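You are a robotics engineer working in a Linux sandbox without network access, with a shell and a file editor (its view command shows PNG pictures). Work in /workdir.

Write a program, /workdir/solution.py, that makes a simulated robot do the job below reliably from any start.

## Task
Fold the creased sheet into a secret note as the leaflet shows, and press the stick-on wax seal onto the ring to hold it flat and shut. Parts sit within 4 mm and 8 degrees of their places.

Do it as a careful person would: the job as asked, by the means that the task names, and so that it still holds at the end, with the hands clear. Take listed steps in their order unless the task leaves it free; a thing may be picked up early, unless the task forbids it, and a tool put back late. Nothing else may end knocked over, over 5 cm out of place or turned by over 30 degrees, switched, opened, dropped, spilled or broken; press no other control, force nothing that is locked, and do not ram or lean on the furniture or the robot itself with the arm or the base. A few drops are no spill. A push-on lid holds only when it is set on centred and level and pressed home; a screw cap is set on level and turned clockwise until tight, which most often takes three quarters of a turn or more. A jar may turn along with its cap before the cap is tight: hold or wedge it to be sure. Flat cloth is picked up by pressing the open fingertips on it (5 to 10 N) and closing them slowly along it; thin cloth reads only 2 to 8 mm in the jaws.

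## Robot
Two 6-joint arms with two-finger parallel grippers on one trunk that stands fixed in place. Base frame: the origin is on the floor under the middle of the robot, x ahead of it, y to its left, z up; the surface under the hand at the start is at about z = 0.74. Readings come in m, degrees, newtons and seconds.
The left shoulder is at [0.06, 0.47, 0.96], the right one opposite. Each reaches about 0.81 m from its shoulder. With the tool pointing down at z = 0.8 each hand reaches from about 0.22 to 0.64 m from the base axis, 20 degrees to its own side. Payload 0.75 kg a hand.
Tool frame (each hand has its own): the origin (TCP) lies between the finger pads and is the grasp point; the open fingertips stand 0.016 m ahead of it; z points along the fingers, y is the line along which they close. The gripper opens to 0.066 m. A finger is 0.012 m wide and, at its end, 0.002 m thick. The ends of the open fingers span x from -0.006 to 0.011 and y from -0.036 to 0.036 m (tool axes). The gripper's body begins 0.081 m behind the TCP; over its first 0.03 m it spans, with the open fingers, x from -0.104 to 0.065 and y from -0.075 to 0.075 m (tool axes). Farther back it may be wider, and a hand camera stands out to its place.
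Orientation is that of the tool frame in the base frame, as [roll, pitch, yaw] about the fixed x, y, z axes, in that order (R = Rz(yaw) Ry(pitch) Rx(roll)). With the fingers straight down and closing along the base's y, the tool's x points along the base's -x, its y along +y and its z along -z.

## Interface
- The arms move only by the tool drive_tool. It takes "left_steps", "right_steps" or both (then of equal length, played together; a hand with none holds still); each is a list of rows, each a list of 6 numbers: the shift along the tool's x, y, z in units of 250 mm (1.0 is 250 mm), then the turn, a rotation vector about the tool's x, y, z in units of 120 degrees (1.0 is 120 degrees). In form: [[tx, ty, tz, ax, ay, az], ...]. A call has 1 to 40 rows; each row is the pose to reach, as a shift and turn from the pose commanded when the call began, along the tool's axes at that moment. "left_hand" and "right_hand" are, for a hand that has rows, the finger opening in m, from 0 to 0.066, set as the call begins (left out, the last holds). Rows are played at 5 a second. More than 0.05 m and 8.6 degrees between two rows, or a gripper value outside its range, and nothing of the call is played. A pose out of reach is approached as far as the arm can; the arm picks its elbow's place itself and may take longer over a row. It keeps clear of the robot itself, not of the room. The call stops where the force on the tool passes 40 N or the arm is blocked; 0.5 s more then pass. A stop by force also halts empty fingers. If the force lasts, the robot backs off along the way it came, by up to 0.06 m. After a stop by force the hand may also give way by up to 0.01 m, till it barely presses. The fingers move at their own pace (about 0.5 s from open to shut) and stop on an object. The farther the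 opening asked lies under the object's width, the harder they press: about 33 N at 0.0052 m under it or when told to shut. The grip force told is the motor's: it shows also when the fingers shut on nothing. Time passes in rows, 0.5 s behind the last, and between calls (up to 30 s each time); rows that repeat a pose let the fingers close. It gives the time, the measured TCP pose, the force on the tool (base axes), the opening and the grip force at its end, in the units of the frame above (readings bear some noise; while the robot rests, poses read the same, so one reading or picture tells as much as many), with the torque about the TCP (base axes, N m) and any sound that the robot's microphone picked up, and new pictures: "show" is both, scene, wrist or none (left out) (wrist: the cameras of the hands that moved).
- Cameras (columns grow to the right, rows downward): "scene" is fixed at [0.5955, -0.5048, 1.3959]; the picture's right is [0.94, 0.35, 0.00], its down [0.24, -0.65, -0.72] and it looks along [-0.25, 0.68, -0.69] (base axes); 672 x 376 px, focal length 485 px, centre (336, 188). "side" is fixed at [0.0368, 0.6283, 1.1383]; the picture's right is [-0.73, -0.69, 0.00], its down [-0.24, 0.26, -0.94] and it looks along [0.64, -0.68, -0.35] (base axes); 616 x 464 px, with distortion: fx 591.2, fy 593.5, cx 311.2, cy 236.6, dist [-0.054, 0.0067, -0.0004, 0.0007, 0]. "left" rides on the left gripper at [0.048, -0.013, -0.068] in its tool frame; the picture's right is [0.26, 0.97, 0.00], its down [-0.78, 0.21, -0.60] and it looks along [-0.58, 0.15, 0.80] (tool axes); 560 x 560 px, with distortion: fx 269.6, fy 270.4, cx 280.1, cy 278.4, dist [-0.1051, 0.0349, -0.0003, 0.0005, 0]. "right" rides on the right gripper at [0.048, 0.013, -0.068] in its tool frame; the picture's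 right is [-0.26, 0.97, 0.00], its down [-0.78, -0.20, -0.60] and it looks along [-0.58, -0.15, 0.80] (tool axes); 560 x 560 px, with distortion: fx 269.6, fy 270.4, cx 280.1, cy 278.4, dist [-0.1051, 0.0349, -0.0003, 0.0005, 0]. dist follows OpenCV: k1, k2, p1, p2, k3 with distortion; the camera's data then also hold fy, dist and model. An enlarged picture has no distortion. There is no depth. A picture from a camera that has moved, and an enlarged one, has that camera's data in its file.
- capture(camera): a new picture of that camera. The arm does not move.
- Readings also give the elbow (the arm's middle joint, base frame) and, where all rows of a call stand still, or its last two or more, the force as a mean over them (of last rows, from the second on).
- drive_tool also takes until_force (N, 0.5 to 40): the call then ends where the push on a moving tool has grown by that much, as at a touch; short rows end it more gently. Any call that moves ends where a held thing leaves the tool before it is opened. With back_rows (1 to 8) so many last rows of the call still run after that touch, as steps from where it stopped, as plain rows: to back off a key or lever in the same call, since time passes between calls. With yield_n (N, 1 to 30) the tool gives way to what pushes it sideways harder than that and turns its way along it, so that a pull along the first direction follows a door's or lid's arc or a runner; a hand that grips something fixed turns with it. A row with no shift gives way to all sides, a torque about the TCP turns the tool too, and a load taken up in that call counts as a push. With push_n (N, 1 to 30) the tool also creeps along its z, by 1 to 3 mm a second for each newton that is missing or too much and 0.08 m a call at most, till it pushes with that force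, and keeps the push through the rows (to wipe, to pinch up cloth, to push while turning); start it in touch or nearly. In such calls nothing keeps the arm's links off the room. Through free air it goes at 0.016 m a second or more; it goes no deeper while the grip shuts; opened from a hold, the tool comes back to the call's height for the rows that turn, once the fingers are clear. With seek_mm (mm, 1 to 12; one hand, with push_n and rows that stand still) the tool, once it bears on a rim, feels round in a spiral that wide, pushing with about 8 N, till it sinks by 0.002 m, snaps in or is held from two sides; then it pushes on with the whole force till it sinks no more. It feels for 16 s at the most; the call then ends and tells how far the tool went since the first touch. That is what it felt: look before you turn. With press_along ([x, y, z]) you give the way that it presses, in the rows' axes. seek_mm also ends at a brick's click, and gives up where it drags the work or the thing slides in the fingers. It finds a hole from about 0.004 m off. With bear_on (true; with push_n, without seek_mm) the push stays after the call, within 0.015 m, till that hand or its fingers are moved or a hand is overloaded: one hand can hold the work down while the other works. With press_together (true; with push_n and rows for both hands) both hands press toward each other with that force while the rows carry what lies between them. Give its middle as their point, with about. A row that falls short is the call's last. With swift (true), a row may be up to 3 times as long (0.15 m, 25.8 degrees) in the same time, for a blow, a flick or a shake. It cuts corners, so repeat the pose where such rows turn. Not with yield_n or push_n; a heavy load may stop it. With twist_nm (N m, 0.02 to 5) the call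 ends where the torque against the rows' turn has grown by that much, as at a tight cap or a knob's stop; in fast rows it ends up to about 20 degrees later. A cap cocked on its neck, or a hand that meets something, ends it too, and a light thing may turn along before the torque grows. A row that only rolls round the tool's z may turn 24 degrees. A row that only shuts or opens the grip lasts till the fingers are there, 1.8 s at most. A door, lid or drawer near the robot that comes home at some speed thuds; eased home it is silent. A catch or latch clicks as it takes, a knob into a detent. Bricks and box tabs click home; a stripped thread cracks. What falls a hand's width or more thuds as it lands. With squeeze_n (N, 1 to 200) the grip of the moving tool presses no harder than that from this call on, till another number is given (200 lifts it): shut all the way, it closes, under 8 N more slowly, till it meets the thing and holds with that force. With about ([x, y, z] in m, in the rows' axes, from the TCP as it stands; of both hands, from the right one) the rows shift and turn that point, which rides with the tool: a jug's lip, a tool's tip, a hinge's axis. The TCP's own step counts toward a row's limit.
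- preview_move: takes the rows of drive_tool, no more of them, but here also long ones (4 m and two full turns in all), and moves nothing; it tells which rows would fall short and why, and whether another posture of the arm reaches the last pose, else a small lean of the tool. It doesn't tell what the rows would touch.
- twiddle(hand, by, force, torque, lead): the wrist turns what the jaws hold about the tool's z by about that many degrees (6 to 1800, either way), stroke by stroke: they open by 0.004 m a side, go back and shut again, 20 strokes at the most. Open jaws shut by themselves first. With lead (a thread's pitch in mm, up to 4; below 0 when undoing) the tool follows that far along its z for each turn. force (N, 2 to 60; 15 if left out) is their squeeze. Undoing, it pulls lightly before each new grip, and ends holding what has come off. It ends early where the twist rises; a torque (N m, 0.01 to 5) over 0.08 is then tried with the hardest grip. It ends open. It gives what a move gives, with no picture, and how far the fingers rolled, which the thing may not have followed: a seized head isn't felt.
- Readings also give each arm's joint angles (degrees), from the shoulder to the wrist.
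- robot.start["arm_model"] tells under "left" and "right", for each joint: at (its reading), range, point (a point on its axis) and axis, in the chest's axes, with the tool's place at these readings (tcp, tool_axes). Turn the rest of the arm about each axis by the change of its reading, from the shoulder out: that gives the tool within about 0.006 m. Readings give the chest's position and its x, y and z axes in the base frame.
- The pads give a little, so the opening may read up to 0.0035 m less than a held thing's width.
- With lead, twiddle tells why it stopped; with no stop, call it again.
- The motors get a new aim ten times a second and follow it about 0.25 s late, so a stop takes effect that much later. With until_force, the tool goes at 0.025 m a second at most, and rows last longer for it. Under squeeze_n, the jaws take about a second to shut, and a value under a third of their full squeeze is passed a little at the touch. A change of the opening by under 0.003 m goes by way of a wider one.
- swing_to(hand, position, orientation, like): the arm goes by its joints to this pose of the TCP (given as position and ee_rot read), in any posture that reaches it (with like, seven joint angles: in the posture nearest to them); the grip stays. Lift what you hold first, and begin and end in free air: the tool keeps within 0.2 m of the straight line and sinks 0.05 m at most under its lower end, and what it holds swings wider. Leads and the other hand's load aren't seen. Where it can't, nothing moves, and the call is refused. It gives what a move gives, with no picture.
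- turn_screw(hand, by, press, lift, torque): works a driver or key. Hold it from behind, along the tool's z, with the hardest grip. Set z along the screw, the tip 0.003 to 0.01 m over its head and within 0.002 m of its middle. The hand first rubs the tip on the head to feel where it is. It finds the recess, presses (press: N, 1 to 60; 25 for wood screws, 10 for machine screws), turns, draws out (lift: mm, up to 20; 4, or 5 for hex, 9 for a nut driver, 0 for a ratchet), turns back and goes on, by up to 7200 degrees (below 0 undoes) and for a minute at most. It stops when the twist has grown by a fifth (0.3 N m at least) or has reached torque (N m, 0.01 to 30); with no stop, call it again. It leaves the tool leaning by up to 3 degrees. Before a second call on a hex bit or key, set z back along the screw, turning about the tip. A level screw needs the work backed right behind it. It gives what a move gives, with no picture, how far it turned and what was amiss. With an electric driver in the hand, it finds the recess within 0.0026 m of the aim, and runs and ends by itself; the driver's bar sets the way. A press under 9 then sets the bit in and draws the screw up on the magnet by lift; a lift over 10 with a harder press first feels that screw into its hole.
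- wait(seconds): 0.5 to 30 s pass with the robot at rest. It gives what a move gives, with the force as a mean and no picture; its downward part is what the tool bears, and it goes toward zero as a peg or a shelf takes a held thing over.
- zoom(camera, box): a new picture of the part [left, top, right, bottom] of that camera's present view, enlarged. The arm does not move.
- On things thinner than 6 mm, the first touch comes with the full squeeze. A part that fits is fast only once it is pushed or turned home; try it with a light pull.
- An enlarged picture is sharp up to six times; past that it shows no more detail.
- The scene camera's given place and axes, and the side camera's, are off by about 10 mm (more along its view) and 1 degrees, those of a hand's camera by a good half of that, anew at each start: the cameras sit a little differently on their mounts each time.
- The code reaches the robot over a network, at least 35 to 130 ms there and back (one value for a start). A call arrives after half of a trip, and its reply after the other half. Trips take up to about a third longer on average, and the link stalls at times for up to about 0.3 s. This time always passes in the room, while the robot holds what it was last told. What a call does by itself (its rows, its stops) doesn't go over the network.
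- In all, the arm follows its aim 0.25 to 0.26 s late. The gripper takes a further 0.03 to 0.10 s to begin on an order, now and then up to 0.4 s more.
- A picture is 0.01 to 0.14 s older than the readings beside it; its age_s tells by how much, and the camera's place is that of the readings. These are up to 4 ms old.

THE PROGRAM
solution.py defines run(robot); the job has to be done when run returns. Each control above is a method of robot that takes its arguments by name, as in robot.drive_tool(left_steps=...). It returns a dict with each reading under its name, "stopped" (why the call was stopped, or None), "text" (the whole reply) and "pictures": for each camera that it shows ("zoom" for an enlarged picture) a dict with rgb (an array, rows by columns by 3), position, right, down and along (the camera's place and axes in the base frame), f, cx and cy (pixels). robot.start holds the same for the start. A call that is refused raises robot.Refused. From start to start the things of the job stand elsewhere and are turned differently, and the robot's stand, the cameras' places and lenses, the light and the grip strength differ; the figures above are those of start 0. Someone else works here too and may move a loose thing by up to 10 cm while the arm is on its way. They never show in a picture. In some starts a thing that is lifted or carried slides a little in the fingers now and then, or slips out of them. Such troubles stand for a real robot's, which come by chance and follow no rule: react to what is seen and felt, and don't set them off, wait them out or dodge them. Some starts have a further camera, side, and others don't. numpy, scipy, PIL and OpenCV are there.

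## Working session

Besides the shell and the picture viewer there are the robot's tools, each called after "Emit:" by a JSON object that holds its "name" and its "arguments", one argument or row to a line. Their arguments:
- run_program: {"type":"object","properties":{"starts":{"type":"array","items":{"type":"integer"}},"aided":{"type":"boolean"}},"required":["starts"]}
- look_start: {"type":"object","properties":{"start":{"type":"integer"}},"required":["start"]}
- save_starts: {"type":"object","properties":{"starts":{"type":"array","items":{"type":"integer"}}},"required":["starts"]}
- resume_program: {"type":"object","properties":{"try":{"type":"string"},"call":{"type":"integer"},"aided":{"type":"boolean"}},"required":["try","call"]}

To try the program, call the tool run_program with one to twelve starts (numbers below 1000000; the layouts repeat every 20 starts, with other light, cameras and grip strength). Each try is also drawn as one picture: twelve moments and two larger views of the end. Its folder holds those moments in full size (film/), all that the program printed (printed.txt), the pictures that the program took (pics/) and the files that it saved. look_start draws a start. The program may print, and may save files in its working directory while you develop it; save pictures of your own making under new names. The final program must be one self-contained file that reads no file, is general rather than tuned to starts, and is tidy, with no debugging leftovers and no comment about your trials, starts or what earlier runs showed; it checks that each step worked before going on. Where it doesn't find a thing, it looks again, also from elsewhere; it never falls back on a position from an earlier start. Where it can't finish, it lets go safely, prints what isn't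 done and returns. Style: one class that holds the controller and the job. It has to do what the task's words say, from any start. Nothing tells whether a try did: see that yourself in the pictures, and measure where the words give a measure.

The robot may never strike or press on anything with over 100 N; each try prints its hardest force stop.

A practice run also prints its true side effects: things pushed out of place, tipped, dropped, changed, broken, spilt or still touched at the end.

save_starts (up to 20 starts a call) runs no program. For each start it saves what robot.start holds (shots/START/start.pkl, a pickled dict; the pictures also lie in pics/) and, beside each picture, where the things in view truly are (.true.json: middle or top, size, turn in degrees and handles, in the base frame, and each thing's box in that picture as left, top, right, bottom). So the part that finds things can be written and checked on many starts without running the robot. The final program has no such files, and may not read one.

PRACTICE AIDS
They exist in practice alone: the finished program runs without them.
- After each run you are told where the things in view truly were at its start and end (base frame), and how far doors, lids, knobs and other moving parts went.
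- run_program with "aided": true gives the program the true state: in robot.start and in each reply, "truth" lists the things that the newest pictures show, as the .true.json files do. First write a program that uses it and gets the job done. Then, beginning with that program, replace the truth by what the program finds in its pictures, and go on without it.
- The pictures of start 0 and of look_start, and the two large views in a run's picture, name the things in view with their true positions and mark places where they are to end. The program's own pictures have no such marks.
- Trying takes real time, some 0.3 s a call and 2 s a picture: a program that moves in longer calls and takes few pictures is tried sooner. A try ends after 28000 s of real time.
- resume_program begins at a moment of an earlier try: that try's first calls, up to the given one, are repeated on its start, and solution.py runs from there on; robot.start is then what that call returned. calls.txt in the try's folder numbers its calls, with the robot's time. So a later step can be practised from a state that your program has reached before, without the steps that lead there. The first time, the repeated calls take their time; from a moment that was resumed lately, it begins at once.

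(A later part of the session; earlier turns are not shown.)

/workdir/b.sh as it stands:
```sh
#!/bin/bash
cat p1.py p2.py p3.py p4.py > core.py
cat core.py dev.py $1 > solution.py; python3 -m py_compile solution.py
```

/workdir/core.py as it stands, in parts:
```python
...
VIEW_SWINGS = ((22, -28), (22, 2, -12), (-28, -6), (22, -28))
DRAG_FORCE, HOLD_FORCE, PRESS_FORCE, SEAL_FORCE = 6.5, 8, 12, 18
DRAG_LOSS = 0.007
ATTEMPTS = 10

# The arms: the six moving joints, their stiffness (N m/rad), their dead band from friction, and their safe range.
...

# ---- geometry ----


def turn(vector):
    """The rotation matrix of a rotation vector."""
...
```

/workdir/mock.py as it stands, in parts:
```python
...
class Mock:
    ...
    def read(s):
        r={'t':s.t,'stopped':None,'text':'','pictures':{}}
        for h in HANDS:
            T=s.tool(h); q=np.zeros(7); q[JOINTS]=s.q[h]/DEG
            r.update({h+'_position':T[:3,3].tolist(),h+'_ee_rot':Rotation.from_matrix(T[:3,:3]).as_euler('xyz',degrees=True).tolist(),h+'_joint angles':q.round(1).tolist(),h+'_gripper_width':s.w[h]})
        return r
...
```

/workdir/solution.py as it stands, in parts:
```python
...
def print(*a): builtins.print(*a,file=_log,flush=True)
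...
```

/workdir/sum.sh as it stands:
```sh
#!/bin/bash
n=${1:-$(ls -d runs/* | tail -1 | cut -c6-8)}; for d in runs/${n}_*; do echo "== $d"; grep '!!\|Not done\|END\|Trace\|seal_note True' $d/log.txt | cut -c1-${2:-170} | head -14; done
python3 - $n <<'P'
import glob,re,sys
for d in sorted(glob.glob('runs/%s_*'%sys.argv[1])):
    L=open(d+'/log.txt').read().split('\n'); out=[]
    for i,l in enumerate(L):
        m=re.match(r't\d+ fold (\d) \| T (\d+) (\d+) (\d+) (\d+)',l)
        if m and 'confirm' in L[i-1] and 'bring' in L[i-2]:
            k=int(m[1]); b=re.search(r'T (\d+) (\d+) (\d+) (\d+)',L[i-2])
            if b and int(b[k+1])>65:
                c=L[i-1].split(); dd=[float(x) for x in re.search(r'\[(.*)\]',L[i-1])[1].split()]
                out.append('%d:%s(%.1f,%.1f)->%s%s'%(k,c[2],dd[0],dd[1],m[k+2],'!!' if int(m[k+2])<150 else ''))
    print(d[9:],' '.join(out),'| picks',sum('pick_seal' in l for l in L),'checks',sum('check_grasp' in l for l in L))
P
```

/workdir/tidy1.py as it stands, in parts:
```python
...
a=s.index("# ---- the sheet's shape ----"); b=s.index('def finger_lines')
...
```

Emit:
{"name": "run_program", "arguments": {
  "starts": [156,176,196,146,154,155,141,144],
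  "aided": true
}}

```text
start 156: the program ran to its end; ended at 1153 s after 588 calls; force stops 0; side effects: none; picture: runs/052_start156/film.png
truly, at the start (base frame, m): creased sheet middle [0.364, 0.035, 0.74], turned -91.0 degrees; stick-on wax seal middle [0.319, -0.231, 0.787], turned -114.0 degrees; seal holder middle [0.348, -0.244, 0.762], turned -114.0 degrees; creased sheet front flap middle [0.289, 0.037, 0.75], turned to 17.8 degrees (shut 180.0, open 0.0); creased sheet left corner middle [0.274, 0.155, 0.751], turned to -16.0 degrees (shut -180.0, open 0.0); creased sheet right corner middle [0.269, -0.08, 0.751], turned to -16.0 degrees (shut -180.0, open 0.0); creased sheet hem middle [0.436, 0.034, 0.749], turned to 19.9 degrees (shut 180.0, open 0.0); grooved post middle [0.33, -0.465, 0.785], turned 180.0 degrees; grooved post middle [0.265, -0.465, 0.785], turned 0.0 degrees; leaflet middle [0.614, -0.008, 0.873], turned -79.0 degrees; grooved post middle [0.33, -0.53, 0.785], turned -90.0 degrees; post box roof middle [0.46, -0.495, 0.765], turned -90.0 degrees; grooved post middle [0.265, -0.53, 0.785], turned -90.0 degrees
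truly, at the end (base frame, m): creased sheet middle [0.329, -0.009, 0.74], turned 5.0 degrees; stick-on wax seal middle [0.331, -0.026, 0.744], turned 5.0 degrees; seal holder middle [0.348, -0.243, 0.762], turned -114.0 degrees; grooved post middle [0.33, -0.465, 0.785], turned 180.0 degrees; grooved post middle [0.265, -0.465, 0.785], turned 0.0 degrees; grooved post middle [0.33, -0.53, 0.785], turned -90.0 degrees; grooved post middle [0.265, -0.53, 0.785], turned -90.0 degrees; post box roof middle [0.46, -0.495, 0.765], turned -90.0 degrees; creased sheet left corner middle [0.236, -0.037, 0.741], turned to -180.0 degrees (shut -180.0, open 0.0); creased sheet front flap middle [0.331, -0.024, 0.741], turned to 179.9 degrees (shut 180.0, open 0.0); creased sheet right corner middle [0.426, -0.021, 0.741], turned to -180.0 degrees (shut -180.0, open 0.0); creased sheet hem middle [0.328, 0.01, 0.742], turned to 180.1 degrees (shut 180.0, open 0.0); post box base middle [0.385, -0.67, 0.75], turned -90.0 degrees; leaflet middle [0.614, -0.008, 0.873], turned -79.0 degrees
truly, parts that move: creased sheet front flap turns from 180 (shut) to 0 (open) degrees: 17.8 at the start, 16.6 to 180.1 on the way, 179.9 at the end; creased sheet left corner turns from -180 (shut) to 0 (open) degrees: -16 at the start, -180.1 to -16 on the way, -180 at the end; creased sheet right corner turns from -180 (shut) to 0 (open) degrees: -16 at the start, -180.1 to -15.8 on the way, -180 at the end; creased sheet hem turns from 180 (shut) to 0 (open) degrees: 19.9 at the start, 17.9 to 180.1 on the way, 180.1 at the end

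start 176: the program ran to its end; ended at 1118 s after 574 calls; force stops 0; side effects: none; picture: runs/052_start176/film.png
truly, at the start (base frame, m): creased sheet middle [0.364, 0.035, 0.74], turned -91.0 degrees; stick-on wax seal middle [0.319, -0.231, 0.787], turned -114.0 degrees; creased sheet left corner middle [0.274, 0.155, 0.751], turned to -16.0 degrees (shut -180.0, open 0.0); seal holder middle [0.348, -0.244, 0.762], turned -114.0 degrees; creased sheet front flap middle [0.289, 0.037, 0.75], turned to 17.8 degrees (shut 180.0, open 0.0); creased sheet hem middle [0.436, 0.034, 0.749], turned to 19.9 degrees (shut 180.0, open 0.0); grooved post middle [0.33, -0.465, 0.785], turned 180.0 degrees; post box roof middle [0.46, -0.495, 0.765], turned -90.0 degrees; creased sheet right corner middle [0.269, -0.08, 0.751], turned to -16.0 degrees (shut -180.0, open 0.0); grooved post middle [0.265, -0.465, 0.785], turned 0.0 degrees; grooved post middle [0.33, -0.53, 0.785], turned -90.0 degrees; leaflet middle [0.614, -0.008, 0.873], turned -79.0 degrees; grooved post middle [0.265, -0.53, 0.785], turned -90.0 degrees
truly, at the end (base frame, m): creased sheet middle [0.328, -0.052, 0.74], turned 1.0 degrees; stick-on wax seal middle [0.33, -0.07, 0.744], turned 2.0 degrees; seal holder middle [0.348, -0.244, 0.762], turned -114.0 degrees; grooved post middle [0.33, -0.465, 0.785], turned 180.0 degrees; grooved post middle [0.265, -0.465, 0.785], turned 0.0 degrees; grooved post middle [0.33, -0.53, 0.785], turned -90.0 degrees; grooved post middle [0.265, -0.53, 0.785], turned -90.0 degrees; post box roof middle [0.46, -0.495, 0.765], turned -90.0 degrees; creased sheet front flap middle [0.328, -0.067, 0.741], turned to 180.0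 degrees (shut 180.0, open 0.0); creased sheet left corner middle [0.233, -0.075, 0.741], turned to -179.9 degrees (shut -180.0, open 0.0); creased sheet right corner middle [0.424, -0.07, 0.741], turned to -179.9 degrees (shut -180.0, open 0.0); creased sheet hem middle [0.327, -0.033, 0.742], turned to 180.0 degrees (shut 180.0, open 0.0); post box base middle [0.385, -0.67, 0.75], turned -90.0 degrees; leaflet middle [0.614, -0.008, 0.873], turned -79.0 degrees
truly, parts that move: creased sheet left corner turns from -180 (shut) to 0 (open) degrees: -16 at the start, -180.1 to -16 on the way, -179.9 at the end; creased sheet front flap turns from 180 (shut) to 0 (open) degrees: 17.8 at the start, 16.8 to 180.1 on the way, 180 at the end; creased sheet hem turns from 180 (shut) to 0 (open) degrees: 19.9 at the start, 19.5 to 180.1 on the way, 180 at the end; creased sheet right corner turns from -180 (shut) to 0 (open) degrees: -16 at the start, -180.1 to -15.9 on the way, -179.9 at the end

start 196: the program ran to its end; ended at 1008 s after 514 calls; force stops 0; side effects: none; picture: runs/052_start196/film.png
truly, at the start (base frame, m): creased sheet middle [0.364, 0.035, 0.74], turned -91.0 degrees; stick-on wax seal middle [0.319, -0.23, 0.787], turned -114.0 degrees; creased sheet left corner middle [0.274, 0.155, 0.751], turned to -16.0 degrees (shut -180.0, open 0.0); creased sheet front flap middle [0.289, 0.037, 0.75], turned to 17.8 degrees (shut 180.0, open 0.0); creased sheet hem middle [0.436, 0.034, 0.749], turned to 19.9 degrees (shut 180.0, open 0.0); seal holder middle [0.348, -0.243, 0.762], turned -114.0 degrees; creased sheet right corner middle [0.269, -0.08, 0.751], turned to -16.0 degrees (shut -180.0, open 0.0);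 leaflet middle [0.614, -0.008, 0.873], turned -79.0 degrees; grooved post middle [0.33, -0.465, 0.785], turned -180.0 degrees; grooved post middle [0.265, -0.465, 0.785], turned 0.0 degrees; grooved post middle [0.33, -0.53, 0.785], turned -90.0 degrees; grooved post middle [0.265, -0.53, 0.785], turned -90.0 degrees; post box roof middle [0.46, -0.495, 0.765], turned -90.0 degrees
truly, at the end (base frame, m): creased sheet middle [0.333, -0.044, 0.74], turned 3.0 degrees; stick-on wax seal middle [0.333, -0.061, 0.744], turned 2.0 degrees; seal holder middle [0.348, -0.243, 0.762], turned -114.0 degrees; grooved post middle [0.33, -0.465, 0.785], turned -180.0 degrees; grooved post middle [0.265, -0.465, 0.785], turned 0.0 degrees; grooved post middle [0.33, -0.53, 0.785], turned -90.0 degrees; grooved post middle [0.265, -0.53, 0.785], turned -90.0 degrees; post box roof middle [0.46, -0.495, 0.765], turned -90.0 degrees; creased sheet front flap middle [0.333, -0.058, 0.741], turned to 180.0 degrees (shut 180.0, open 0.0); creased sheet left corner middle [0.238, -0.068, 0.741], turned to -179.9 degrees (shut -180.0, open 0.0); creased sheet right corner middle [0.429, -0.059, 0.741], turned to -179.9 degrees (shut -180.0, open 0.0); creased sheet hem middle [0.332, -0.025, 0.742], turned to 180.0 degrees (shut 180.0, open 0.0); post box base middle [0.385, -0.67, 0.75], turned -90.0 degrees; leaflet middle [0.615, -0.008, 0.873], turned -79.0 degrees
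truly, parts that move: creased sheet left corner turns from -180 (shut) to 0 (open) degrees: -16 at the start, -180.1 to -16 on the way, -179.9 at the end; creased sheet front flap turns from 180 (shut) to 0 (open) degrees: 17.8 at the start, 16.9 to 180.1 on the way, 180 at the end; creased sheet hem turns from 180 (shut) to 0 (open) degrees: 19.9 at the start, 19 to 180.1 on the way, 180 at the end; creased sheet right corner turns from -180 (shut) to 0 (open) degrees: -16 at the start, -180.1 to -16 on the way, -179.9 at the end

start 146: the program ran to its end; ended at 890 s after 464 calls; force stops 0; side effects: none; picture: runs/052_start146/film.png
truly, at the start (base frame, m): creased sheet middle [0.41, 0.028, 0.74], turned -90.0 degrees; stick-on wax seal middle [0.438, -0.18, 0.787], turned -73.0 degrees; creased sheet left corner middle [0.317, 0.145, 0.751], turned to -16.0 degrees (shut -180.0, open 0.0); creased sheet front flap middle [0.334, 0.028, 0.75], turned to 17.8 degrees (shut 180.0, open 0.0); creased sheet hem middle [0.482, 0.028, 0.749], turned to 19.9 degrees (shut 180.0, open 0.0); leaflet middle [0.634, 0.122, 0.873], turned -81.0 degrees; grooved post middle [0.33, -0.365, 0.785], turned -180.0 degrees; grooved post middle [0.265, -0.365, 0.785], turned 0.0 degrees; creased sheet right corner middle [0.318, -0.089, 0.751], turned to -16.0 degrees (shut -180.0, open 0.0); seal holder middle [0.468, -0.171, 0.762], turned -73.0 degrees; grooved post middle [0.33, -0.43, 0.785], turned -90.0 degrees; grooved post middle [0.265, -0.43, 0.785], turned -90.0 degrees; post box roof middle [0.46, -0.395, 0.765], turned -90.0 degrees
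truly, at the end (base frame, m): creased sheet middle [0.335, 0.005, 0.74], turned 1.0 degrees; stick-on wax seal middle [0.335, -0.012, 0.744], turned 1.0 degrees; grooved post middle [0.33, -0.365, 0.785], turned -180.0 degrees; grooved post middle [0.265, -0.365, 0.785], turned 0.0 degrees; grooved post middle [0.33, -0.43, 0.785], turned -90.0 degrees; grooved post middle [0.265, -0.43, 0.785], turned -90.0 degrees; post box roof middle [0.46, -0.395, 0.765], turned -90.0 degrees; seal holder middle [0.468, -0.171, 0.762], turned -73.0 degrees; post box base middle [0.385, -0.57, 0.75], turned -90.0 degrees; creased sheet hem middle [0.335, 0.024, 0.742], turned to 180.0 degrees (shut 180.0, open 0.0); creased sheet left corner middle [0.24, -0.016, 0.741], turned to -180.0 degrees (shut -180.0, open 0.0); creased sheet front flap middle [0.335, -0.009, 0.741], turned to 179.9 degrees (shut 180.0, open 0.0); leaflet middle [0.634, 0.122, 0.873], turned -81.0 degrees; creased sheet right corner middle [0.431, -0.013, 0.741], turned to -180.0 degrees (shut -180.0, open 0.0)
truly, parts that move: creased sheet left corner turns from -180 (shut) to 0 (open) degrees: -16 at the start, -180.1 to -16 on the way, -180 at the end; creased sheet front flap turns from 180 (shut) to 0 (open) degrees: 17.8 at the start, 17.6 to 180.1 on the way, 179.9 at the end; creased sheet hem turns from 180 (shut) to 0 (open) degrees: 19.9 at the start, 13.6 to 180.1 on the way, 180 at the end; creased sheet right corner turns from -180 (shut) to 0 (open) degrees: -16 at the start, -180.1 to -15.9 on the way, -180 at the end

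start 154: the program ran to its end; ended at 935 s after 484 calls; force stops 0; side effects: none; picture: runs/052_start154/film.png
truly, at the start (base frame, m): creased sheet middle [0.437, 0.124, 0.74], turned -96.0 degrees; stick-on wax seal middle [0.374, -0.123, 0.787], turned -99.0 degrees; seal holder middle [0.405, -0.128, 0.762], turned -99.0 degrees; creased sheet left corner middle [0.357, 0.251, 0.751], turned to -16.0 degrees (shut -180.0, open 0.0); creased sheet front flap middle [0.361, 0.132, 0.75], turned to 17.9 degrees (shut 180.0, open 0.0); creased sheet right corner middle [0.332, 0.017, 0.751], turned to -16.0 degrees (shut -180.0, open 0.0); creased sheet hem middle [0.508, 0.117, 0.749], turned to 20.0 degrees (shut 180.0, open 0.0); grooved post middle [0.38, -0.365, 0.785], turned -180.0 degrees; grooved post middle [0.315, -0.365, 0.785], turned 0.0 degrees; leaflet middle [0.64, 0.04, 0.873], turned -97.0 degrees; grooved post middle [0.315, -0.43, 0.785], turned -90.0 degrees; grooved post middle [0.38, -0.43, 0.785], turned -90.0 degrees; post box roof middle [0.51, -0.395, 0.765], turned -90.0 degrees
truly, at the end (base frame, m): creased sheet middle [0.336, 0.028, 0.74], turned 3.0 degrees; stick-on wax seal middle [0.336, 0.01, 0.744], turned 3.0 degrees; grooved post middle [0.315, -0.365, 0.785], turned 0.0 degrees; grooved post middle [0.38, -0.365, 0.785], turned -180.0 degrees; grooved post middle [0.315, -0.43, 0.785], turned -90.0 degrees; grooved post middle [0.38, -0.43, 0.785], turned -90.0 degrees; seal holder middle [0.405, -0.128, 0.762], turned -99.0 degrees; post box roof middle [0.51, -0.395, 0.765], turned -90.0 degrees; creased sheet hem middle [0.335, 0.047, 0.742], turned to 180.0 degrees (shut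 180.0, open 0.0); post box base middle [0.435, -0.57, 0.75], turned -90.0 degrees; creased sheet front flap middle [0.337, 0.013, 0.741], turned to 180.0 degrees (shut 180.0, open 0.0); creased sheet left corner middle [0.241, 0.004, 0.741], turned to -179.9 degrees (shut -180.0, open 0.0); creased sheet right corner middle [0.433, 0.012, 0.741], turned to -179.9 degrees (shut -180.0, open 0.0); leaflet middle [0.64, 0.04, 0.873], turned -97.0 degrees
truly, parts that move: creased sheet left corner turns from -180 (shut) to 0 (open) degrees: -16 at the start, -180.1 to -16 on the way, -179.9 at the end; creased sheet front flap turns from 180 (shut) to 0 (open) degrees: 17.9 at the start, 17.9 to 180.1 on the way, 180 at the end; creased sheet right corner turns from -180 (shut) to 0 (open) degrees: -16 at the start, -180.1 to -16 on the way, -179.9 at the end; creased sheet hem turns from 180 (shut) to 0 (open) degrees: 20 at the start, 19.1 to 180.1 on the way, 180 at the end

start 155: the program ran to its end; ended at 972 s after 490 calls; force stops 0; side effects: none; picture: runs/052_start155/film.png
truly, at the start (base frame, m): creased sheet middle [0.408, 0.175, 0.74], turned 105.0 degrees; stick-on wax seal middle [0.383, -0.158, 0.787], turned -88.0 degrees; creased sheet hem middle [0.338, 0.156, 0.749], turned to 19.9 degrees (shut 180.0, open 0.0); creased sheet front flap middle [0.481, 0.194, 0.75], turned to 17.8 degrees (shut 180.0, open 0.0); creased sheet right corner middle [0.467, 0.312, 0.751], turned to -16.0 degrees (shut -180.0, open 0.0); creased sheet left corner middle [0.527, 0.085, 0.751], turned to -16.0 degrees (shut -180.0, open 0.0); seal holder middle [0.414, -0.157, 0.762], turned -88.0 degrees; leaflet middle [0.662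, -0.042, 0.873], turned -86.0 degrees; grooved post middle [0.265, -0.365, 0.785], turned 0.0 degrees; grooved post middle [0.33, -0.365, 0.785], turned -180.0 degrees
truly, at the end (base frame, m): creased sheet middle [0.358, 0.023, 0.74], turned 7.0 degrees; stick-on wax seal middle [0.361, 0.005, 0.744], turned 7.0 degrees; grooved post middle [0.33, -0.365, 0.785], turned -180.0 degrees; grooved post middle [0.265, -0.365, 0.785], turned 0.0 degrees; grooved post middle [0.33, -0.43, 0.785], turned -90.0 degrees; grooved post middle [0.265, -0.43, 0.785], turned -90.0 degrees; post box roof middle [0.46, -0.395, 0.765], turned -90.0 degrees; seal holder middle [0.414, -0.156, 0.762], turned -88.0 degrees; post box base middle [0.385, -0.57, 0.75], turned -90.0 degrees; creased sheet hem middle [0.356, 0.042, 0.742], turned to 180.0 degrees (shut 180.0, open 0.0); creased sheet front flap middle [0.36, 0.008, 0.741], turned to 180.0 degrees (shut 180.0, open 0.0); creased sheet left corner middle [0.266, -0.009, 0.741], turned to -179.8 degrees (shut -180.0, open 0.0); creased sheet right corner middle [0.456, 0.015, 0.741], turned to -179.8 degrees (shut -180.0, open 0.0)
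truly, parts that move: creased sheet hem turns from 180 (shut) to 0 (open) degrees: 19.9 at the start, 19.4 to 180.1 on the way, 180 at the end; creased sheet front flap turns from 180 (shut) to 0 (open) degrees: 17.8 at the start, 16.9 to 180.1 on the way, 180 at the end; creased sheet right corner turns from -180 (shut) to 0 (open) degrees: -16 at the start, -180.1 to -15.9 on the way, -179.8 at the end; creased sheet left corner turns from -180 (shut) to 0 (open) degrees: -16 at the start, -180.1 to -15.9 on the way, -179.8 at the end

start 141: the program ran to its end; ended at 908 s after 445 calls; force stops 0; side effects: none; picture: runs/052_start141/film.png
truly, at the start (base frame, m): creased sheet middle [0.404, 0.055, 0.74], turned -58.0 degrees; stick-on wax seal middle [0.388, -0.222, 0.787], turned -105.0 degrees; creased sheet left corner middle [0.263, 0.105, 0.751], turned to -16.0 degrees (shut -180.0, open 0.0); creased sheet front flap middle [0.34, 0.015, 0.75], turned to 17.8 degrees (shut 180.0, open 0.0); creased sheet hem middle [0.465, 0.093, 0.749], turned to 19.9 degrees (shut 180.0, open 0.0); creased sheet right corner middle [0.388, -0.094, 0.751], turned to -16.0 degrees (shut -180.0, open 0.0); seal holder middle [0.418, -0.23, 0.762], turned -105.0 degrees; grooved post middle [0.33, -0.465, 0.785], turned 180.0 degrees; leaflet middle [0.681, -0.048, 0.873], turned -98.0 degrees; grooved post middle [0.265, -0.465, 0.785], turned 0.0 degrees
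truly, at the end (base frame, m): creased sheet middle [0.373, 0.03, 0.74], turned 3.0 degrees; stick-on wax seal middle [0.374, 0.012, 0.744], turned 3.0 degrees; grooved post middle [0.33, -0.465, 0.785], turned 180.0 degrees; seal holder middle [0.418, -0.23, 0.762], turned -105.0 degrees; grooved post middle [0.265, -0.465, 0.785], turned 0.0 degrees; grooved post middle [0.33, -0.53, 0.785], turned -90.0 degrees; grooved post middle [0.265, -0.53, 0.785], turned -90.0 degrees; post box roof middle [0.46, -0.495, 0.765], turned -90.0 degrees; creased sheet hem middle [0.372, 0.049, 0.742], turned to 180.0 degrees (shut 180.0, open 0.0); creased sheet front flap middle [0.374, 0.015, 0.741], turned to 180.0 degrees (shut 180.0, open 0.0); creased sheet left corner middle [0.279, 0.004, 0.741], turned to -179.9 degrees (shut -180.0, open 0.0); creased sheet right corner middle [0.47, 0.015, 0.741], turned to -179.9 degrees (shut -180.0, open 0.0); post box base middle [0.385, -0.67, 0.75], turned -90.0 degrees
truly, parts that move: creased sheet left corner turns from -180 (shut) to 0 (open) degrees: -16 at the start, -180.1 to -16 on the way, -179.9 at the end; creased sheet front flap turns from 180 (shut) to 0 (open) degrees: 17.8 at the start, 17.8 to 180.1 on the way, 180 at the end; creased sheet hem turns from 180 (shut) to 0 (open) degrees: 19.9 at the start, 19.2 to 180.1 on the way, 180 at the end; creased sheet right corner turns from -180 (shut) to 0 (open) degrees: -16 at the start, -180.1 to -16 on the way, -179.9 at the end

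start 144: the program ran to its end; ended at 911 s after 467 calls; force stops 0; side effects: none; picture: runs/052_start144/film.png
truly, at the start (base frame, m): creased sheet middle [0.398, 0.091, 0.74], turned -115.0 degrees; stick-on wax seal middle [0.441, -0.122, 0.787], turned -107.0 degrees; creased sheet left corner middle [0.364, 0.236, 0.751], turned to -16.0 degrees (shut -180.0, open 0.0); creased sheet front flap middle [0.329, 0.123, 0.75], turned to 17.8 degrees (shut 180.0, open 0.0); seal holder middle [0.471, -0.131, 0.762], turned -107.0 degrees; creased sheet right corner middle [0.264, 0.024, 0.751], turned to -16.0 degrees (shut -180.0, open 0.0); creased sheet hem middle [0.463, 0.06, 0.749], turned to 19.9 degrees (shut 180.0, open 0.0); grooved post middle [0.33, -0.415, 0.785], turned -180.0 degrees; leaflet middle [0.685, 0.014, 0.873], turned -78.0 degrees; grooved post middle [0.265, -0.415, 0.785], turned 0.0 degrees
truly, at the end (base frame, m): creased sheet middle [0.335, 0.043, 0.74], turned -4.0 degrees; stick-on wax seal middle [0.334, 0.026, 0.744], turned -4.0 degrees; grooved post middle [0.33, -0.415, 0.785], turned -180.0 degrees; grooved post middle [0.265, -0.415, 0.785], turned 0.0 degrees; grooved post middle [0.33, -0.48, 0.785], turned -90.0 degrees; grooved post middle [0.265, -0.48, 0.785], turned -90.0 degrees; post box roof middle [0.46, -0.445, 0.765], turned -90.0 degrees; seal holder middle [0.471, -0.131, 0.762], turned -107.0 degrees; creased sheet hem middle [0.336, 0.062, 0.742], turned to 180.0 degrees (shut 180.0, open 0.0); creased sheet front flap middle [0.334, 0.028, 0.741], turned to 179.9 degrees (shut 180.0, open 0.0); creased sheet left corner middle [0.238, 0.028, 0.741], turned to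 -179.9 degrees (shut -180.0, open 0.0); post box base middle [0.385, -0.62, 0.75], turned -90.0 degrees; creased sheet right corner middle [0.429, 0.017, 0.741], turned to -179.9 degrees (shut -180.0, open 0.0)
truly, parts that move: creased sheet left corner turns from -180 (shut) to 0 (open) degrees: -16 at the start, -180.1 to -16 on the way, -179.9 at the end; creased sheet front flap turns from 180 (shut) to 0 (open) degrees: 17.8 at the start, 17.8 to 180.1 on the way, 179.9 at the end; creased sheet right corner turns from -180 (shut) to 0 (open) degrees: -16 at the start, -180.1 to -16 on the way, -179.9 at the end; creased sheet hem turns from 180 (shut) to 0 (open) degrees: 19.9 at the start, 19.2 to 180.1 on the way, 180 at the end
```

```bash
cd /workdir; ./sum.sh 052 260; for d in runs/052_*; do echo "$d $(grep -h 'bring [0-9] margin' $d/log.txt | awk '{printf "%s:%s ", $3, $5 }') drags $(grep -c ' drag ' $d/log.txt)"; done; mkdir -p old/v052; cp p?.py core.py old/v052/
```

```text
== runs/052_start141
t903 seal_note True miss 0.3 | TS [0.374, 0.012, 0.744] 3.0 2 | T 180 180 180 180 (373 30 3)
END t908 | T 180 180 180 180 (373 30 3) | TS [0.374, 0.012, 0.744] 3.0 2 real 693
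== runs/052_start144
t907 seal_note True miss 1.3 | TS [0.334, 0.026, 0.744] -4.0 2 | T 180 180 180 180 (335 43 -4)
END t911 | T 180 180 180 180 (335 43 -4) | TS [0.334, 0.026, 0.744] -4.0 2 real 707
== runs/052_start146
t886 seal_note True miss 0.3 | TS [0.335, -0.012, 0.744] 1.0 2 | T 180 180 180 180 (335 5 1)
END t890 | T 180 180 180 180 (335 5 1) | TS [0.335, -0.012, 0.744] 1.0 2 real 708
== runs/052_start154
!! t198 bear RuntimeError('the left hand was stopped: out of reach') | T 79 16 16 19 (359 136 0) ["left hand out of reach, approached as far as the arm can: row 4 (row 4: the arm would meet the robot's body; short by 0.004 m and 1.0 degrees)"]
t931 seal_note True miss 0.8 | TS [0.336, 0.01, 0.744] 3.0 2 | T 180 180 180 180 (336 28 3)
END t935 | T 180 180 180 180 (336 28 3) | TS [0.336, 0.01, 0.744] 3.0 2 real 761
== runs/052_start155
t968 seal_note True miss 0.7 | TS [0.361, 0.005, 0.744] 7.0 0 | T 180 180 180 180 (358 23 7)
END t972 | T 180 180 180 180 (358 23 7) | TS [0.361, 0.005, 0.744] 7.0 0 real 786
== runs/052_start156
!! t575 bear RuntimeError('the left hand was stopped: out of reach') | T 180 180 16 18 (358 -56 -6) ["left hand out of reach, approached as far as the arm can: row 5 (row 5: the arm would meet the robot's body; short by 0.007 m and 1.0 degrees)"]
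t1149 seal_note True miss 1.8 | TS [0.331, -0.026, 0.744] 5.0 2 | T 180 180 180 180 (329 -9 5)
END t1153 | T 180 180 180 180 (329 -9 5) | TS [0.331, -0.026, 0.744] 5.0 2 real 860
== runs/052_start176
t1115 seal_note True miss 1.6 | TS [0.33, -0.07, 0.744] 2.0 2 | T 180 180 180 180 (328 -52 1)
END t1118 | T 180 180 180 180 (328 -52 1) | TS [0.33, -0.07, 0.744] 2.0 2 real 878
== runs/052_start196
!! t486 bear RuntimeError('the left hand was stopped: out of reach') | T 180 180 16 20 (360 -4 0) ["left hand out of reach, approached as far as the arm can: row 3 (row 3: the arm would meet the robot's body; short by 0.003 m and 0.0 degrees)"]
t1004 seal_note True miss 1.2 | TS [0.333, -0.061, 0.744] 2.0 1 | T 180 180 180 180 (333 -44 3)
END t1008 | T 180 180 180 180 (333 -44 3) | TS [0.333, -0.061, 0.744] 2.0 1 real 827
start141 0:116/1(-0.5,-1.2)->175 1:139/0(-0.6,2.6)->162 2:118/0(-0.2,-0.0)->162 3:67/4(0.6,2.1)->171 | picks 1 checks 3
start144 0:82/0(-0.9,-0.9)->175 1:156/1(1.2,2.8)->162 2:115/0(1.3,2.0)->162 3:56/2(-0.9,2.9)->171 | picks 1 checks 3
start146 0:195/0(-0.0,-0.1)->175 1:144/1(1.0,5.9)->162 2:139/0(-0.0,2.4)->162 3:111/13(2.3,5.2)->171 | picks 1 checks 3
start154 0:82/0(0.4,-1.7)->175 1:70/9(1.2,3.2)->162 2:119/0(0.0,2.6)->162 3:85/4(1.5,1.1)->171 | picks 1 checks 5
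start155 0:79/2(2.3,-0.5)->175 1:56/0(-0.4,1.3)->162 2:71/0(-1.1,-1.1)->162 3:75/0(0.5,0.3)->171 | picks 1 checks 3
start156 0:151/4(0.7,-2.0)->175 2:52/0(1.1,2.4)->162 3:98/16(1.3,3.8)->171 | picks 1 checks 3
start176 0:77/2(0.2,-0.2)->175 1:124/4(0.1,0.2)->162 2:48/0(4.1,3.5)->162 3:83/14(-1.3,1.5)->171 | picks 1 checks 5
start196 0:103/41(0.0,0.0)->175 2:75/3(0.7,1.6)->162 3:129/16(0.8,2.0)->171 | picks 1 checks 5
runs/052_start141 0:18.4 0:20.0 1:14.3 1:14.3 2:12.1 2:12.0 3:20.0 3:20.0 4:13.8  drags 0
runs/052_start144 0:18.3 0:18.3 1:14.6 1:16.7 2:15.6 2:16.3 3:14.4 3:15.8 4:18.1  drags 2
runs/052_start146 0:19.6 0:19.7 1:16.3 1:16.1 2:11.2 2:15.2 3:19.9 3:20.0 4:17.6  drags 2
runs/052_start154 0:14.4 0:13.6 1:16.2 1:14.4 2:17.6 2:18.0 3:18.1 3:18.7 4:20.0  drags 3
runs/052_start155 0:18.4 0:19.3 1:15.8 1:16.2 2:16.4 2:16.9 3:20.0 3:20.0 4:18.4  drags 5
runs/052_start156 0:15.2 0:15.0 1:4.1 1:6.2 2:-2.0 2:13.2 3:18.2 3:18.5 4:8.8  drags 10
runs/052_start176 0:16.1 0:17.7 1:0.1 1:3.7 2:-1.6 2:12.3 3:12.4 3:12.9 4:10.8  drags 11
runs/052_start196 0:17.0 0:17.5 1:-0.5 1:1.5 2:-2.1 2:15.9 3:17.3 3:17.2 4:11.5  drags 6
```

```bash
cd /workdir; python3 - <<'P'
import re
s=open('p1.py').read()
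s=s.replace("""DRAG_FORCE, HOLD_FORCE, PRESS_FORCE, SEAL_FORCE = 6.5, 8, 12, 18
DRAG_LOSS = 0.007
ATTEMPTS = 10
""","""
# The fingertips' forces, how far a dragging fingertip trails its command, and the attempts allowed for a step.
DRAG_FORCE, HOLD_FORCE, PRESS_FORCE, SEAL_FORCE = 6.5, 8, 12, 18
DRAG_LAG, ATTEMPTS = 0.007, 10
""")
s=s.replace("# ---- geometry ----\n\n\n","# ---- geometry ----\n\n")
open('p1.py','w').write(s)
s=open('p4.py').read().replace('DRAG_LOSS','DRAG_LAG'); open('p4.py','w').write(s)
P
./b.sh; cp core.py solution.py; python3 - <<'P'
import ast,builtins,re
src=open('/workdir/solution.py').read(); t=ast.parse(src)
top=set()
for n in t.body:
    if isinstance(n,(ast.FunctionDef,ast.ClassDef)): top.add(n.name)
    elif isinstance(n,ast.Assign): top|={x.id for g in n.targets for x in ast.walk(g) if isinstance(x,ast.Name)}
    elif isinstance(n,(ast.Import,ast.ImportFrom)): top|={a.asname or a.name for a in n.names}
loads={n.id for n in ast.walk(t) if isinstance(n,ast.Name) and isinstance(n.ctx,ast.Load)}
stores={n.id for n in ast.walk(t) if isinstance(n,ast.Name) and not isinstance(n.ctx,ast.Load)}|{n.arg for n in ast.walk(t) if isinstance(n,ast.arg)}|{n.name for n in ast.walk(t) if isinstance(n,(ast.FunctionDef,ast.ExceptHandler))}
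print('unused top',top-loads); print('undefined',loads-top-stores-set(dir(builtins)))
c=[n for n in t.body if isinstance(n,ast.ClassDef)]; print('classes',len(c))
m={n.name for n in c[0].body if isinstance(n,ast.FunctionDef)}
al={n.attr for n in ast.walk(t) if isinstance(n,ast.Attribute) and isinstance(n.ctx,ast.Load)}
st={n.attr for n in ast.walk(t) if isinstance(n,ast.Attribute) and not isinstance(n.ctx,ast.Load)}
sl={n.attr for n in ast.walk(t) if isinstance(n,ast.Attribute) and isinstance(n.value,ast.Name) and n.value.id=='self'}
print('unused methods/attrs',(m|st)-al,'undefined attrs',sl-m-st)
print('long',[i for i,l in enumerate(src.split('\n')) if len(l)>120],'lines',src.count('\n'))
print(re.findall(r'open\(|truth|pickle|trial\b.*#|print\(.*',src))
P
grep -n -B2 -A2 '# ----' solution.py | grep -c . ; grep -n '^\s*#' solution.py | cut -c1-130
```

```text
unused top set()
undefined set()
classes 1
unused methods/attrs {'__init__'} undefined attrs set()
long [] lines 1468
['print(f"Not done: {\', \'.join(STEP_NAMES[step:])} ({trouble}).")', 'print(f"The hands may not be clear ({trouble}).")']
59
18:# The sheet, in its own frame: x along the long creases, y from the flap toward the hem.
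23:# The angles of flap, left corner, right corner and hem in their various states.
32:# The seal and its holder.
36:# The job's steps: the hand that works, the spots where the other may hold the sheet, and views that show each fold.
47:# The fingertips' forces, how far a dragging fingertip trails its command, and the attempts allowed for a step.
51:# The arms: the six moving joints, their stiffness (N m/rad), their dead band from friction, and their safe range.
63:# How far each arm may be off (six joints, its base, its camera's mount), and a single picture's pose.
68:# The room: the robot's trunk, the leaflet's backward slope, a grid over the table, and places to put the sheet.
74:# Grades of room around the balls that cover a hand; as these are too large, a slight overlap still passes.
78:# ---- geometry ----
178:# ---- pictures and fitting ----
293:# ---- the sheet's shape ----
339:# ---- the hands, and the moves they can make ----
467:        # Each arm: its build, its camera's mount, and the estimate of its errors.
475:        # Each arm's motion: the joints as commanded and as wanted, the way they last went, their lag for either way.
481:        # The table: where it is bare, its bounds, and the room added after the arm came near the trunk.
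485:        # The seal: its frame, where it was taken from, its holder, the tool's pose on it, and the ring it goes to.
489:        # The sheet: its sightings, the ways it has lain, and the fold whose angle is in doubt.
493:    # ---- kinematics ----
581:    # ---- motion ----
710:    # ---- sight ----
1097:    # ---- planning ----
1216:    # ---- moving the sheet ----
1287:    # ---- the job ----
```

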